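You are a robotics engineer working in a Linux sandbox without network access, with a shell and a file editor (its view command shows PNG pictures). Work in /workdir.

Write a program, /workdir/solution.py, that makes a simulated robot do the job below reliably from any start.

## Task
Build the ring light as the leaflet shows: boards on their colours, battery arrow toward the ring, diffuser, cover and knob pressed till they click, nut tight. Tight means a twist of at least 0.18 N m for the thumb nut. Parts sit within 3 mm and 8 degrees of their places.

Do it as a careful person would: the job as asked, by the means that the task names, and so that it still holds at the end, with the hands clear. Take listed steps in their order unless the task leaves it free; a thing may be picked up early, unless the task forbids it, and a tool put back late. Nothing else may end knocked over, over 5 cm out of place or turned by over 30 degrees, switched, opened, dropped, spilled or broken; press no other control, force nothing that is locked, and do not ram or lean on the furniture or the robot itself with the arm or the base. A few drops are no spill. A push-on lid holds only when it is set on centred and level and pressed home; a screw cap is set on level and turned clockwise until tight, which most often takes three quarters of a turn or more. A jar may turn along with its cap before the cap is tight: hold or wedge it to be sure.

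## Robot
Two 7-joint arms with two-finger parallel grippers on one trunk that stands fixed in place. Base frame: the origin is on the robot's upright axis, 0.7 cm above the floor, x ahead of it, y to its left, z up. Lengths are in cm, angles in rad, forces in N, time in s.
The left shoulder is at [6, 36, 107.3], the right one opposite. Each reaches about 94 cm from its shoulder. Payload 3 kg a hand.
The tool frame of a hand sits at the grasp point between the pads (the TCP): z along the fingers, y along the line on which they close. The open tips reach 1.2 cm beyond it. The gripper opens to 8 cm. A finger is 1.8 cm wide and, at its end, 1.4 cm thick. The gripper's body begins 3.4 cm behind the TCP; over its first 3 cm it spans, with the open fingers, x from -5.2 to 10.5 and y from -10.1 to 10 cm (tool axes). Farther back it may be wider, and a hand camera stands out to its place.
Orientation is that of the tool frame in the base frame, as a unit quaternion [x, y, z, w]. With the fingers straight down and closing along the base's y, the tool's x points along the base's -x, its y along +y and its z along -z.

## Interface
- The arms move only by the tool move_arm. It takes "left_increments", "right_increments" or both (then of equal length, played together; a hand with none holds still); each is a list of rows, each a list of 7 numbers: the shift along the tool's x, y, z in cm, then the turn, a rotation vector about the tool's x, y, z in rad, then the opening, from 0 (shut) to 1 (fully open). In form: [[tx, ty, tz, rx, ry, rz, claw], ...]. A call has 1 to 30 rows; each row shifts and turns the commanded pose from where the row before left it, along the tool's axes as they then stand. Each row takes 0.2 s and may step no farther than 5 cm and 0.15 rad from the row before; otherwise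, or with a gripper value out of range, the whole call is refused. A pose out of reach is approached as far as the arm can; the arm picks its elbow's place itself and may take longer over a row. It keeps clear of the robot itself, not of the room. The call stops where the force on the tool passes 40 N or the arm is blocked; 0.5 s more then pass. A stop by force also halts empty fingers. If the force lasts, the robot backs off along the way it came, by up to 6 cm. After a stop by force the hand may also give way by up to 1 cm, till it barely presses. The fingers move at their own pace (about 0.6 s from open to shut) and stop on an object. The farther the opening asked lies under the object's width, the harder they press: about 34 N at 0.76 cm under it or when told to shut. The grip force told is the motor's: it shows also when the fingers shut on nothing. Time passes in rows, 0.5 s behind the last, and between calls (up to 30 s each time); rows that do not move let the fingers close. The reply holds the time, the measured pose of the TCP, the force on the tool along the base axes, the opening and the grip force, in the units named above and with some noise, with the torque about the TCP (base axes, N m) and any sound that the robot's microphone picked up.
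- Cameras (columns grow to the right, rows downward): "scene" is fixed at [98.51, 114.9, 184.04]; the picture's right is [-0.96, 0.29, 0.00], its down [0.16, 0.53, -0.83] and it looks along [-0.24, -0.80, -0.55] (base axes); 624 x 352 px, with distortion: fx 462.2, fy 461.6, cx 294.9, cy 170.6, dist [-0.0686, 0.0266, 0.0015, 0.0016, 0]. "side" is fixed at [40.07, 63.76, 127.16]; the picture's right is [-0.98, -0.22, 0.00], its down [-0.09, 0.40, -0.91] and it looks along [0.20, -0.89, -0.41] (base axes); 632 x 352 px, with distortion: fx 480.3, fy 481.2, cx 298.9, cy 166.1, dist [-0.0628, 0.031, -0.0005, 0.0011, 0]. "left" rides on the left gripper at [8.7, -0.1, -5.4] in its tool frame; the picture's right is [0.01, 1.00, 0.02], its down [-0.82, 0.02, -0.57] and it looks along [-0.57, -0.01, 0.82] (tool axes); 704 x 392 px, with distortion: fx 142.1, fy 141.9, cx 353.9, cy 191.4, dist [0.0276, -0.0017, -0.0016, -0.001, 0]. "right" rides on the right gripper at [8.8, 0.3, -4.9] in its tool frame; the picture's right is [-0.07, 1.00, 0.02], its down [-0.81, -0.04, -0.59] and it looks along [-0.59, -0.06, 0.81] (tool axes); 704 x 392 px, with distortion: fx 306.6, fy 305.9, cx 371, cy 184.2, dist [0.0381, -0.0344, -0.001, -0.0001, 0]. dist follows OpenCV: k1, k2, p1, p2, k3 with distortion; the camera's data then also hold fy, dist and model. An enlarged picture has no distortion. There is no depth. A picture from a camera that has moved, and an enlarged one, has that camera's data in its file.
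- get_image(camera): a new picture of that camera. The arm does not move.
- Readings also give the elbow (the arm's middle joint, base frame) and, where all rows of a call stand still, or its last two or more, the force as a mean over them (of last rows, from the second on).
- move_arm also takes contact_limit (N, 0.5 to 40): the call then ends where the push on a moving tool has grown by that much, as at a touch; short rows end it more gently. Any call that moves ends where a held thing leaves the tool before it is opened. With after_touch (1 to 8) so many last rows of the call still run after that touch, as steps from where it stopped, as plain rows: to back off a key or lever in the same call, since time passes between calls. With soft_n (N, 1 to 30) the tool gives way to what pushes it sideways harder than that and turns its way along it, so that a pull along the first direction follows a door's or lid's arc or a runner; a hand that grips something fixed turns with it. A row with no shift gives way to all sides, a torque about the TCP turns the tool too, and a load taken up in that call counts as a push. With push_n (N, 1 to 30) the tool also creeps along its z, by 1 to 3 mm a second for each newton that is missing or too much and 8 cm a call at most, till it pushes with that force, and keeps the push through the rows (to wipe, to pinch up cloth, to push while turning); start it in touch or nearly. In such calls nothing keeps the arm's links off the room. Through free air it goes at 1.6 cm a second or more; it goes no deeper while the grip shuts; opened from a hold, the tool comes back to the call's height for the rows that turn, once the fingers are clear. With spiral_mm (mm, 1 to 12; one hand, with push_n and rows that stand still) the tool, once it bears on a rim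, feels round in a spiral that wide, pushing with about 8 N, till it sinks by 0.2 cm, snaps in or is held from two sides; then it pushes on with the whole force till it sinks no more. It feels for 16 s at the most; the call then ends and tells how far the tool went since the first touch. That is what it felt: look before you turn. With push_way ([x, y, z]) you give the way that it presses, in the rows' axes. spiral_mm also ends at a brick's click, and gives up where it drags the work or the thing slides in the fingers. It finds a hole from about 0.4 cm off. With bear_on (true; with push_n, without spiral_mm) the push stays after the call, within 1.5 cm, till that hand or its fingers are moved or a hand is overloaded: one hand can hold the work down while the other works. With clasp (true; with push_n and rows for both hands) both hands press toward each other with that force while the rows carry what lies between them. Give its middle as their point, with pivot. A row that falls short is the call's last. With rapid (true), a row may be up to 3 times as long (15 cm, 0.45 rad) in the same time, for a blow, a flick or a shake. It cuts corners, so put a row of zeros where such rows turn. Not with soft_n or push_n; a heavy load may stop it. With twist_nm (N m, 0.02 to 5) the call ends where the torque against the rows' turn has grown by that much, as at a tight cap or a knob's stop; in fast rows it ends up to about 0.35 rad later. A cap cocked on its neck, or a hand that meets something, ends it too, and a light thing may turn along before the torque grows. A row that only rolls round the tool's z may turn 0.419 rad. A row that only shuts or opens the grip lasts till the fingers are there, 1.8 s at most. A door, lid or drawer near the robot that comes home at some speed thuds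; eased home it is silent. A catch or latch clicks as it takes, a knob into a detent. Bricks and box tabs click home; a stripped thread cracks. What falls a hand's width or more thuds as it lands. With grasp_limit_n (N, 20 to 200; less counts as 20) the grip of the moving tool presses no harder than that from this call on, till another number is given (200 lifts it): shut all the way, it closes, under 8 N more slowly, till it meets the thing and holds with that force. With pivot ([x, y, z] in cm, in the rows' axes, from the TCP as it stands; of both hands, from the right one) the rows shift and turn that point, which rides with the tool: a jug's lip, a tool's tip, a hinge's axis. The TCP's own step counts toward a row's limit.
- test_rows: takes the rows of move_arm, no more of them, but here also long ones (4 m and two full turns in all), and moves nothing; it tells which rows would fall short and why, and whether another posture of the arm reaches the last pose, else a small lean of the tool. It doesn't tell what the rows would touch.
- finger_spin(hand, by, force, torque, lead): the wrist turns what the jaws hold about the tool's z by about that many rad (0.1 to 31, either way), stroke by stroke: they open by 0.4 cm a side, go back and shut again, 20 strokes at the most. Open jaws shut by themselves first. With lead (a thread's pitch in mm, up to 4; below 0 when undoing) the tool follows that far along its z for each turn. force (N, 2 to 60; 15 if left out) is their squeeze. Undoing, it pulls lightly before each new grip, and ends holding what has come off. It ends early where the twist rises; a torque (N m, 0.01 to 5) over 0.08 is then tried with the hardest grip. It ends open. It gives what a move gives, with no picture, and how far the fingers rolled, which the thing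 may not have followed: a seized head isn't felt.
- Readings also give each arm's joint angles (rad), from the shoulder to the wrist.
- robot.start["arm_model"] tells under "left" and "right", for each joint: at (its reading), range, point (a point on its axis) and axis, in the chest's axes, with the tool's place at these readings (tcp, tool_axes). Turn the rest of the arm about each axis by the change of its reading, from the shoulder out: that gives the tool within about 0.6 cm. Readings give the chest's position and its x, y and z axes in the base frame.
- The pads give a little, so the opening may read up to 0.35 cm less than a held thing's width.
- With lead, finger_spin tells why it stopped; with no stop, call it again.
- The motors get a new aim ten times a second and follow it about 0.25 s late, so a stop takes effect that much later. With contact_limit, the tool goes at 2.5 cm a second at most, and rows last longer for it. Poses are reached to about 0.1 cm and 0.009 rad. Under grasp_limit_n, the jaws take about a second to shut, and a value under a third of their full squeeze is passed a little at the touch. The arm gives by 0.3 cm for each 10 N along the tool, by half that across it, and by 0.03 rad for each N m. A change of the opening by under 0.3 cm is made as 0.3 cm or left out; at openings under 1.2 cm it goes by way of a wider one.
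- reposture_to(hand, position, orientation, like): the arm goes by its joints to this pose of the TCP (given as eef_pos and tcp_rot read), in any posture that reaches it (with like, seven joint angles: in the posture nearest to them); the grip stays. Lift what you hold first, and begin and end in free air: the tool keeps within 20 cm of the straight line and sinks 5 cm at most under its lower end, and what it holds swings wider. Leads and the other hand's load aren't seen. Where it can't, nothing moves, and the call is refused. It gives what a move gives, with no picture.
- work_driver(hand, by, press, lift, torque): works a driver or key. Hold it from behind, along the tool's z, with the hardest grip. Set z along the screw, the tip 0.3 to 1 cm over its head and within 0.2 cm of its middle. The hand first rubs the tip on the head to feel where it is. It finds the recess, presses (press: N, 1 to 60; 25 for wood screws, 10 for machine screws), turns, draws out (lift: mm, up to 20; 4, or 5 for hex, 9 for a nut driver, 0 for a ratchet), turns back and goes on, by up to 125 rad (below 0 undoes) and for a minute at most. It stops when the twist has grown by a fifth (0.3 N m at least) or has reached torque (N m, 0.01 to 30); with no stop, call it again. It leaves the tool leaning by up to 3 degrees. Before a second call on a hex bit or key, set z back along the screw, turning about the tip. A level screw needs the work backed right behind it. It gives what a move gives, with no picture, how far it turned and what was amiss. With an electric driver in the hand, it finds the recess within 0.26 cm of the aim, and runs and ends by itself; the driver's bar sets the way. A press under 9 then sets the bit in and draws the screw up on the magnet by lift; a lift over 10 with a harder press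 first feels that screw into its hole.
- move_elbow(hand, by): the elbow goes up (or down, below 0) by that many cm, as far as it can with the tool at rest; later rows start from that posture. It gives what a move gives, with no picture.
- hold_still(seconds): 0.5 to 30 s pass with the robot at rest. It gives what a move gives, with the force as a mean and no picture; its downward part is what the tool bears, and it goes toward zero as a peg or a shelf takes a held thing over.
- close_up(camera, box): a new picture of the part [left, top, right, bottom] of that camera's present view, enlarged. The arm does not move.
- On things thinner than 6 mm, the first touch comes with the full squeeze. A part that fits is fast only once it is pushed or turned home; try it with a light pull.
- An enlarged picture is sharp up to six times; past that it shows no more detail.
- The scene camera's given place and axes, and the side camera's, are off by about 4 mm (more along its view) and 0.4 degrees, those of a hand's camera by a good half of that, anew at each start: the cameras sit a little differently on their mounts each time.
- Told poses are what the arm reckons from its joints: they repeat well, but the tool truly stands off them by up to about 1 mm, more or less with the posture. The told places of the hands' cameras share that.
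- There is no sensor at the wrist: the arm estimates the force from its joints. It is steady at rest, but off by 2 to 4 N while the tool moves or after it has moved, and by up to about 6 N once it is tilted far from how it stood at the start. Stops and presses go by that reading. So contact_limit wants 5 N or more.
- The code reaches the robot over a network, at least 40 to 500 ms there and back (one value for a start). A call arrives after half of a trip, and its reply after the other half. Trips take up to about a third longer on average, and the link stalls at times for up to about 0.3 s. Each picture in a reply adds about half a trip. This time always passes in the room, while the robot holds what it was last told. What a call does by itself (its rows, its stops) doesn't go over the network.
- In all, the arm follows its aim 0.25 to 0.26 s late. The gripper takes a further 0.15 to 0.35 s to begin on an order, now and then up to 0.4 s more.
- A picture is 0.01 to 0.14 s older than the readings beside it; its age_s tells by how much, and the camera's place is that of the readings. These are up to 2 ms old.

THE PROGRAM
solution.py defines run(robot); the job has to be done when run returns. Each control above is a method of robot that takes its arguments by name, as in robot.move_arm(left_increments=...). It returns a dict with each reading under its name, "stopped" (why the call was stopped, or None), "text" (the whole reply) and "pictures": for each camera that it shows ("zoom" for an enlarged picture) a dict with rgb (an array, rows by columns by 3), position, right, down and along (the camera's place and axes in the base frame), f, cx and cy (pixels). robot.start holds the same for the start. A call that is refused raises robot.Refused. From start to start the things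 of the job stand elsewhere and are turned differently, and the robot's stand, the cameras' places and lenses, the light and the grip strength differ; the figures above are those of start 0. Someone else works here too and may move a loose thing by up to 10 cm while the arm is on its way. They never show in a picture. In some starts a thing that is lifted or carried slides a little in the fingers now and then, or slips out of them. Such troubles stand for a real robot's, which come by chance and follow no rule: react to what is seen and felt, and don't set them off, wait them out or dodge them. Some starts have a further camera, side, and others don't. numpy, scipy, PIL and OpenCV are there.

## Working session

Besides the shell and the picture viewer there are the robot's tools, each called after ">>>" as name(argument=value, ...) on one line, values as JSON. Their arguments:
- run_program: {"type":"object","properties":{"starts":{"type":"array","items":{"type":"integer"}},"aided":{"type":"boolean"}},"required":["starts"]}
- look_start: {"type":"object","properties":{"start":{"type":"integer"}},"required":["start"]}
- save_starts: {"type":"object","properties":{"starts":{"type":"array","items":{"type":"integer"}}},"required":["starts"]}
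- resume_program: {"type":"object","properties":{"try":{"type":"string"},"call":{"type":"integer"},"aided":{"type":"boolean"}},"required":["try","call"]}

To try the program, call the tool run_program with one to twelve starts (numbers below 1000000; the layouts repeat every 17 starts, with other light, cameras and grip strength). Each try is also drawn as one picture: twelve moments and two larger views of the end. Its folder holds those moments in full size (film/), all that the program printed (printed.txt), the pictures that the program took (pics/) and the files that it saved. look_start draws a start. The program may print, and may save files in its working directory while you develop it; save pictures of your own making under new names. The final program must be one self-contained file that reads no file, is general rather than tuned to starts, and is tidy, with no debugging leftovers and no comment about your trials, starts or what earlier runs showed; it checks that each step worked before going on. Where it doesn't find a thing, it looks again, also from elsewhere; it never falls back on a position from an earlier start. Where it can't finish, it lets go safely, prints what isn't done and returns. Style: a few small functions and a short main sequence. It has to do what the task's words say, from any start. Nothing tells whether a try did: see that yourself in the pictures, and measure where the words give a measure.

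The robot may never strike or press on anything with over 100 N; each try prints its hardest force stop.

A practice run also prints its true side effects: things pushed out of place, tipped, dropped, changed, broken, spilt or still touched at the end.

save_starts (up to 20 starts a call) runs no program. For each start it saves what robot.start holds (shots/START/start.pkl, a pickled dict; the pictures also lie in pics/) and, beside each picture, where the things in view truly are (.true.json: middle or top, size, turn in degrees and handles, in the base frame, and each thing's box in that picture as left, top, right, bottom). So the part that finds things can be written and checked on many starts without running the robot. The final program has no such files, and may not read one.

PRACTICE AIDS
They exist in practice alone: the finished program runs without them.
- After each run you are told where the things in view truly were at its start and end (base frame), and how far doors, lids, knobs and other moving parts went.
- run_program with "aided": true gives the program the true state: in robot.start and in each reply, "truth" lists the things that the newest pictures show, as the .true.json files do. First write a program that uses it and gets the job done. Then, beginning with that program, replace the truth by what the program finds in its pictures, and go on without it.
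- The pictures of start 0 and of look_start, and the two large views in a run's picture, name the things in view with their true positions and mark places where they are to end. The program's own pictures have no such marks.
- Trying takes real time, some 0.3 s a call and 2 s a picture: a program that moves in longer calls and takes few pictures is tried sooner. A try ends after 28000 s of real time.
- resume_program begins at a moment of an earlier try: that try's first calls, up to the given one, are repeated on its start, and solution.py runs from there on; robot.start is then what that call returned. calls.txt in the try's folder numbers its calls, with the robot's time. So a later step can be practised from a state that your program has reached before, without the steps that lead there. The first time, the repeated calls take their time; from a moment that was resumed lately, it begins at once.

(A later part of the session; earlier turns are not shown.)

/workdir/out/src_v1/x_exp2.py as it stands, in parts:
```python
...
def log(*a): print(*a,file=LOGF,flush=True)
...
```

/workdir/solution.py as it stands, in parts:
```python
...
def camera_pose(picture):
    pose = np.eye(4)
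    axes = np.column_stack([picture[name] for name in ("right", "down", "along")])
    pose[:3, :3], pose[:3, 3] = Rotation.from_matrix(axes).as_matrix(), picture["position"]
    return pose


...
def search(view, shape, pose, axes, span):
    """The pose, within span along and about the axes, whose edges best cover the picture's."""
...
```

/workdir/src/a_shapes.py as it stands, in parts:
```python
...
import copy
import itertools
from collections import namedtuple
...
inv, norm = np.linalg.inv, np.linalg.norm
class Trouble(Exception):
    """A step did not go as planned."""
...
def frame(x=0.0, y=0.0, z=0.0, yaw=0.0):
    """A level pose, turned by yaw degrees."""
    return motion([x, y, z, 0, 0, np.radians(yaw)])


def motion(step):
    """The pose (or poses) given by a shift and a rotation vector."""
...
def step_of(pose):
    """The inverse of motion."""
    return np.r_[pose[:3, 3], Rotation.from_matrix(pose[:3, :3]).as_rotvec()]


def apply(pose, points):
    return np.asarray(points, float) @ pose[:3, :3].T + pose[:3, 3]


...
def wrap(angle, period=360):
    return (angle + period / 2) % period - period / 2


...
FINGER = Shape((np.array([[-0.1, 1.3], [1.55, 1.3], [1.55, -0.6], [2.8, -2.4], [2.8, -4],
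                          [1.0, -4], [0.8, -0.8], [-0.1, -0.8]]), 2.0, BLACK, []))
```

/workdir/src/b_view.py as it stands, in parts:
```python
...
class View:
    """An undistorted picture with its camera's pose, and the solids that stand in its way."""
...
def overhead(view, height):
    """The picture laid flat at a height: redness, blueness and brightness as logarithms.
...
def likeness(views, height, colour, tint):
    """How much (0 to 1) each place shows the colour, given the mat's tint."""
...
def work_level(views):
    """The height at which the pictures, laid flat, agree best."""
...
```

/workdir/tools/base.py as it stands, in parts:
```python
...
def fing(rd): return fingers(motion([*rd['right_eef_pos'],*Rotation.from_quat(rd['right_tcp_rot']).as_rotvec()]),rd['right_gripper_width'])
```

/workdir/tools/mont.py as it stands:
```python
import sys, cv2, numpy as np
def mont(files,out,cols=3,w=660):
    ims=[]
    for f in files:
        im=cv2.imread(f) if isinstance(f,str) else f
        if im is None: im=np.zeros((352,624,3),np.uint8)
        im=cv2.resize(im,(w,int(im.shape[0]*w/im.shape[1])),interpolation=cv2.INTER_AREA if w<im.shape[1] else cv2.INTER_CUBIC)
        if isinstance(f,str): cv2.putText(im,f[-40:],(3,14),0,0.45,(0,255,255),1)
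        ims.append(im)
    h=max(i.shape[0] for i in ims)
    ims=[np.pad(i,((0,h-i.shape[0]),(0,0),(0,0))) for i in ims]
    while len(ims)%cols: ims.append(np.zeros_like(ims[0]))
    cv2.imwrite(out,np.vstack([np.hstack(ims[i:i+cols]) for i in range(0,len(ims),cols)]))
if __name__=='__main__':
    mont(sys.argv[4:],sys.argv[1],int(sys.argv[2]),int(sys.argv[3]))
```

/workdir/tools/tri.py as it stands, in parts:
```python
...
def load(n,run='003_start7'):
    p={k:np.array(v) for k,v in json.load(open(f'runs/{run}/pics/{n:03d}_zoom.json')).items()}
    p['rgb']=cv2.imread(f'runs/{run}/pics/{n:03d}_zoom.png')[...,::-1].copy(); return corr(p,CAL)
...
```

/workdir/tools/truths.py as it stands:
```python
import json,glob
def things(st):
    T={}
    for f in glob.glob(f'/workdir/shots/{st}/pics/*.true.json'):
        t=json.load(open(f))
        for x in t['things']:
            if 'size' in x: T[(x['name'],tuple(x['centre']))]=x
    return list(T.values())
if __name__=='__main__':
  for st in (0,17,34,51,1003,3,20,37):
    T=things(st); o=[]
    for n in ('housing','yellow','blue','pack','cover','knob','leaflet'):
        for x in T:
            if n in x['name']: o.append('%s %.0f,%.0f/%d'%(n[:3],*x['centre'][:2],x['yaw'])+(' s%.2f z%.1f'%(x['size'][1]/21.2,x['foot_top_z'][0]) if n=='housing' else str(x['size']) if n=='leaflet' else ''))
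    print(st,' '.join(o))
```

View /workdir/out/m.png

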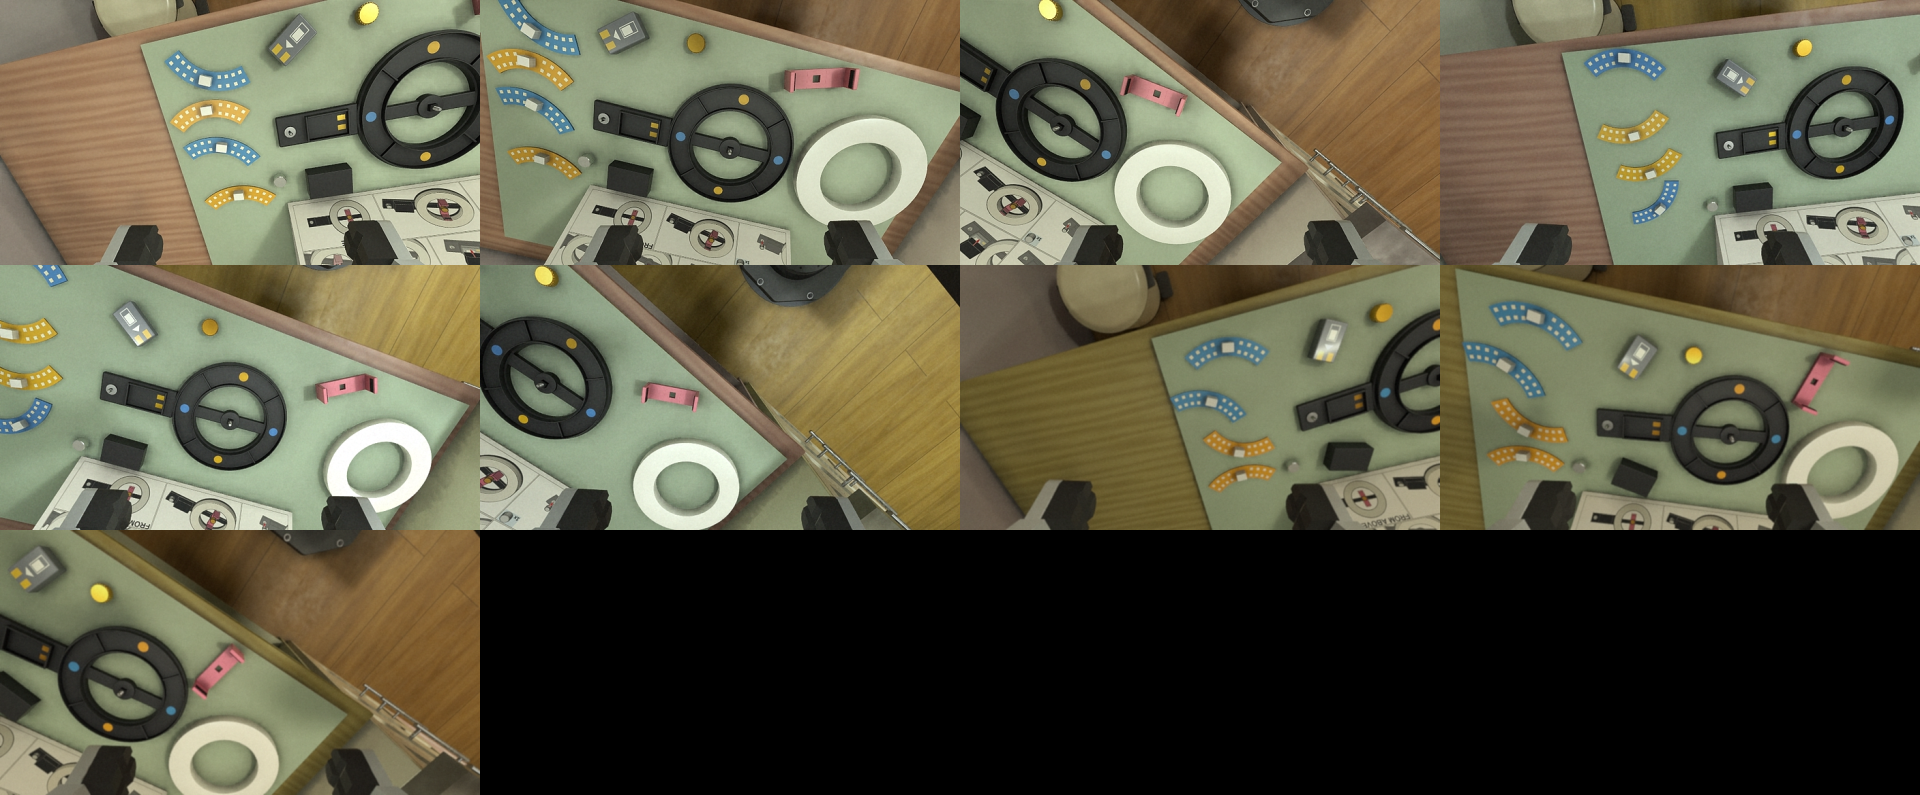

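```bash
cd /workdir && cat > tools/t5.py <<'E'
from base import *
CAL=pickle.load(open('out/cal.pkl','rb'))
def mat_tint(views,height):
    shades=np.hstack([overhead(v,height).reshape(3,-1).filled(np.nan) for v in views])
    shades=shades[:,shades[0]<0.0]
    return np.median(shades,1)
ims=[]
for st_ in CAL:
    LOG,tags,st=pickle.load(open(f'runs/005_start{st_}/log.pkl','rb'))
    x=CAL[st_]; s=x[10]
    t0=time.time()
    views=[View(p,np.eye(4),fing(rd)) for (p,rd),t in zip(LOG,tags) if t[0]=='wide']
    t1=time.time(); lev=work_level(views); t2=time.time()
    tint=mat_tint(views,lev)
    T=things(st_)
    print(st_,'level %.2f true %.2f'%(lev,x[8]),'t %.2f %.2f'%(t1-t0,t2-t1),tint)
    if st_ in (0,5,9,3):
      for c in range(6):
        ch=likeness(views,lev+1,c,tint); ims.append(cv2.cvtColor(np.uint8(ch*255),cv2.COLOR_GRAY2BGR))
mont(ims,'out/m.png',6,330)
E
python3 tools/t5.py
```

```text
0 level 75.18 true 74.67 t 0.11 1.54 [-0.08  -0.205  5.07 ]
1 level 75.29 true 74.93 t 0.14 1.19 [-0.02  -0.194  4.973]
2 level 75.48 true 74.65 t 0.10 1.17 [-0.005 -0.199  5.124]
3 level 75.26 true 74.48 t 0.10 1.17 [-0.078 -0.1    4.938]
4 level 75.86 true 74.78 t 0.10 1.18 [-0.184  0.187  4.824]
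5 level 75.64 true 75.03 t 0.09 1.17 [-0.112 -0.177  5.078]
6 level 76.50 true 76.27 t 0.10 1.17 [-0.087 -0.273  5.121]
8 level 76.91 true 76.08 t 0.09 1.16 [-0.014 -0.227  4.962]
9 level 76.79 true 75.95 t 0.10 1.21 [-0.054 -0.268  4.909]
10 level 76.70 true 76.29 t 0.10 1.23 [-0.026 -0.211  5.015]
```

View /workdir/out/m.png

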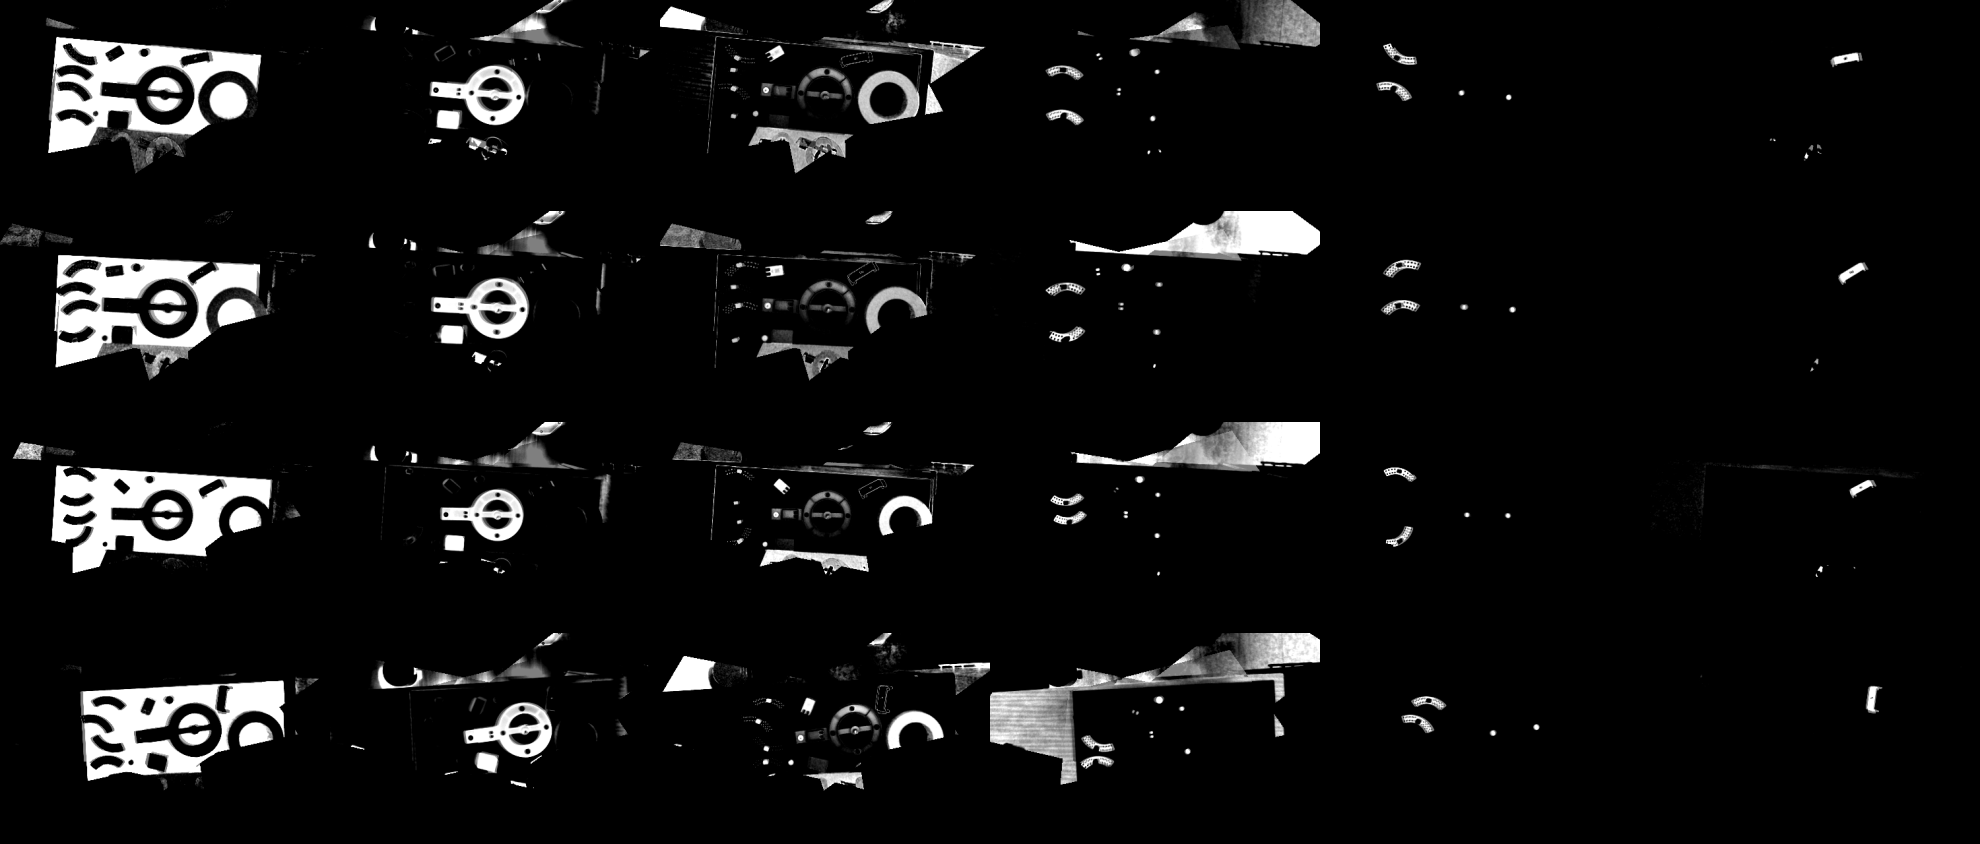

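```bash
cd /workdir && cp -r src out/src_v2 && cat > src/c_arm.py <<'E'


# ---------------------------------------------------------------- the arm

OPEN = 8.0


def hand(x, y, z, yaw, pitch=0.0):
    """A tool pose with the fingers down, leaning by pitch degrees toward the camera's side."""
    return frame(x, y, z, yaw) @ motion([0, 0, 0, 0, np.radians(180 + pitch), 0])


def fingers(tool, width):
    """Both fingers as solids with their poses."""
    return [(FINGER, tool @ [[0, 0, 1, -1], [side, 0, 0, side * width / 2], [0, 1, 0, 0],
                             [0, 0, 0, 1]]) for side in (1, -1)]


def box_points(low, high, spacing):
    axes = [np.linspace(a, b, int((b - a) / spacing) + 2) for a, b in zip(low, high)]
    points = np.array(list(itertools.product(*axes)))
    return points[((points == low) | (points == high)).any(1)]


BODY = np.vstack([box_points([-2.6, -10.5, -4.5], [2.6, 10.5, -3.25], 0.7),
                  box_points([-5.5, -2.1, -7.5], [10.9, 2.1, -3.25], 0.7),
                  box_points([-3.6, -10.6, -9], [3.6, 10.6, -4.5], 2),
                  box_points([-6, -6, -28], [6, 6, -9], 4)])
PAD = np.vstack([box_points([-0.92, 0, -0.6], [0.92, 1.42, 1.22], 0.4),
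                 box_points([-1.05, 1, -3.4], [1.05, 2.75, -2], 0.6)])


def hand_points(opening):
    """Points on the outside of the hand, in the tool's frame."""
    pad = PAD + [0, opening / 2, 0]
    return np.vstack([BODY, pad, pad * [1, -1, 1]])


class Arm:
    """One arm. It keeps the last reading, and the pose and opening that it was last told."""

    def __init__(self, robot, side):
        self.robot, self.side, self.reading = robot, side, robot.start
        self.shoulder = np.add(robot.start["chest position"],
                               robot.start["arm_model"][side]["point"][1])
        self.lens = robot.start["pictures"][side]
        self.camera = inv(self.pose) @ camera_pose(self.lens)
        self.aim, self.opening, self.clicked = self.pose, OPEN, False
        self.unloaded = self.read("ft_force")

    def read(self, name):
        return np.array(self.reading[f"{self.side}_{name}"])

    @property
    def pose(self):
        return motion([*self.read("eef_pos"), *Rotation.from_quat(self.read("tcp_rot")).as_rotvec()])

    @property
    def width(self):
        return self.read("gripper_width")

    def bearing(self, pose):
        x, y, _ = pose[:3, 3] - self.shoulder
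        return np.degrees(np.arctan2(y, x))

    def twist(self, pose):
        """How many degrees the wrist stands from the middle of its range at this pose."""
        return wrap(np.degrees(np.arctan2(-pose[0, 1], pose[1, 1])) - self.bearing(pose) - 45)

    def stretch(self, pose):
        """How far the wrist is from the shoulder at this pose."""
        x, y, z = (self.shoulder - pose[:3, 3]) @ pose[:3, :3]
        return np.hypot(np.hypot(x, y) - 8.8, z + 20.7)

    def strain(self, pose):
        """How near a pose is to the arm's limits; infinite beyond them."""
        stretch, twist = self.stretch(pose), abs(self.twist(pose))
        if stretch > 70.8 or twist > 156:
            return np.inf
        return max(0, stretch - 67) / 2 + (twist / 140) ** 4

    def line(self, start, goal, stride):
        """Poses from start to goal, turning the way that the wrist allows."""
        ends = []
        for pose in (start, goal):
            level = [*pose[:3, 3], self.twist(pose) + self.bearing(pose) + 45]
            ends.append(np.r_[level, step_of(inv(hand(*level)) @ pose)])
        way = ends[1] - ends[0]
        turn = np.radians(abs(way[3])) + norm(way[7:])
        count = int(max(norm(way[:3]) / stride, turn / min(0.14, stride))) + 1
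        return [hand(*at[:4]) @ motion(at[4:]) for at in np.linspace(*ends, count + 1)[1:]]

    def path(self, goals, stride):
        poses = [self.aim]
        for goal in goals:
            poses += self.line(poses[-1], goal, stride)
        return poses

    def move(self, *goals, stride=4.0, **options):
        """Goes through the goals in straight lines; tells why it stopped early, if it did."""
        poses = self.path(goals, stride)
        rows = [[*step_of(inv(a) @ b).tolist(), self.opening / OPEN]
                for a, b in zip(poses, poses[1:])]
        for first in range(0, len(rows), 30):
            options[f"{self.side}_increments"] = rows[first:first + 30]
            self.reading = self.robot.move_arm(**options)
            self.clicked |= bool(re.search("heard:.*(snap|click)", self.reading["text"]))
            if self.reading["stopped"]:
                self.aim = self.pose
                return self.reading["stopped"]
        self.aim = poses[-1]
        return None

    def reach(self, *goals, **options):
        """A move through free air, which has to arrive."""
        stopped, miss = self.move(*goals, **options), norm((goals[-1] - self.pose)[:3, 3])
        if miss > 0.3:
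            self.aim = self.pose
        if stopped or miss > 1:
            raise Trouble(stopped or "the arm fell short")

    def shift(self, way, **options):
        return self.move(frame(*way) @ self.aim, **options)

    def settle(self, goal, point=(0, 0, 0)):
        """Brings a point of the tool exactly to where the goal has it, against joint friction."""
        self.reach(goal, stride=1.5)
        for _ in range(5):
            miss = apply(goal, point) - apply(self.pose, point)
            if norm(miss * [1, 1, 0.3]) < 0.035:
                break
            self.shift(0.7 * miss)

    def bear(self, force):
        """Creeps up or down till it presses with this force, giving way to the sides."""
        for _ in range(20):
            load = self.read("ft_force") - self.unloaded - [0, 0, force]
            sideways = load[:2] - np.clip(load[:2], -3, 3)
            if abs(load[2]) < 1.5 or self.shift([*0.01 * sideways, 0.035 * max(load[2], -8)]):
                break

    def touch_down(self, force):
        """Comes down from just above something till it presses on it with this force."""
        self.shift([0, 0, -0.25])
        self.unloaded = self.read("ft_force")
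        self.bear(force)

    def ease(self):
        """Takes the load off the tool where it stands."""
        for _ in range(4):
            load = self.read("ft_force") - self.unloaded
            if load[2] > 2:
                self.shift(load * [0.01, 0.01, 0.035])
        self.aim = self.pose

    def grip(self, opening):
        self.opening = float(np.clip(opening, 0, OPEN))
        self.move(self.aim)

    def picture(self, points):
        """A close-up of the region that holds the points, as far as the camera sees it."""
        local = apply(inv(self.pose @ self.camera), points)
        rays = local[:, :2] / np.maximum(local[:, 2:], 0.5)
        lens, size = self.lens, np.array(self.lens["rgb"].shape[1::-1])
        pixels = np.clip(rays, [-1.1, -0.65], [1.1, 0.95]) * lens["f"] + [lens["cx"], lens["cy"]]
        low = np.clip(pixels.min(0), 0, size - 40)
        box = [int(edge) for edge in (*low, *np.clip(pixels.max(0), low + 30, size))]
        return self.robot.close_up(camera=self.side, box=box)["pictures"]["zoom"]
E
sed -i 's/^import itertools$/import itertools\nimport re/' src/a_shapes.py
ls -la --time-style=full-iso runs/005_start*/calls.txt runs/005_start*/solution.py runs/011*/calls.txt runs/011*/solution.py | awk '{print $7,$9}'; python3 - <<'E'
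import sys; sys.path.insert(0,'/workdir/tools')
from truths import things
import glob
for st in sorted(int(p.split('/')[-1]) for p in glob.glob('/workdir/shots/*')):
    T=things(st); print(st,len(T),[(t['name'],t['tilt']) for t in T if t.get('tilt',0)>1], [(t['centre'],t['size'],t['yaw']) for t in T if 'backdrop' in t['name']])
E
```

```text
00:00:00.000000000 runs/005_start0/calls.txt
17:01:44.116121483 runs/005_start0/solution.py
00:00:00.000000000 runs/005_start1/calls.txt
17:02:05.766426239 runs/005_start1/solution.py
00:00:00.000000000 runs/005_start10/calls.txt
17:01:47.051646883 runs/005_start10/solution.py
00:00:00.000000000 runs/005_start2/calls.txt
17:02:01.451646722 runs/005_start2/solution.py
00:00:00.000000000 runs/005_start3/calls.txt
17:02:22.086522932 runs/005_start3/solution.py
00:00:00.000000000 runs/005_start4/calls.txt
17:02:20.742145400 runs/005_start4/solution.py
00:00:00.000000000 runs/005_start5/calls.txt
17:01:46.416724199 runs/005_start5/solution.py
00:00:00.000000000 runs/005_start6/calls.txt
17:01:47.233137333 runs/005_start6/solution.py
00:00:00.000000000 runs/005_start8/calls.txt
17:02:04.852044885 runs/005_start8/solution.py
00:00:00.000000000 runs/005_start9/calls.txt
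17:02:05.379423692 runs/005_start9/solution.py
00:00:00.000000000 runs/011_start17/calls.txt
17:31:04.953263811 runs/011_start17/solution.py
00:00:00.000000000 runs/011_start20/calls.txt
17:31:03.566020269 runs/011_start20/solution.py
00:00:00.000000000 runs/011_start34/calls.txt
17:31:05.198926637 runs/011_start34/solution.py
0 12 [] [([78.3, -27.6, 74.2], [79.1, 52.6, 0.8], -95.0)]
1 11 [] []
2 11 [] []
3 11 [] []
4 11 [] []
5 11 [] []
6 11 [] []
7 13 [] [([82.9, -18.6, 75.8], [82.0, 51.0, 0.8], -92.0)]
8 11 [] []
9 11 [] []
10 11 [] []
11 12 [] [([82.4, -20.5, 75.0], [80.7, 50.3, 0.8], -91.0)]
12 11 [] []
13 11 [] []
14 11 [] []
15 11 [] []
16 12 [] [([82.2, -19.1, 74.1], [83.7, 53.7, 0.9], -88.0)]
17 11 [] []
20 12 [] [([79.2, -26.0, 74.0], [78.0, 52.8, 0.9], -93.0)]
34 11 [] []
37 12 [] [([79.2, -26.0, 74.0], [78.0, 52.8, 0.9], -93.0)]
51 11 [] []
1003 11 [] []
```

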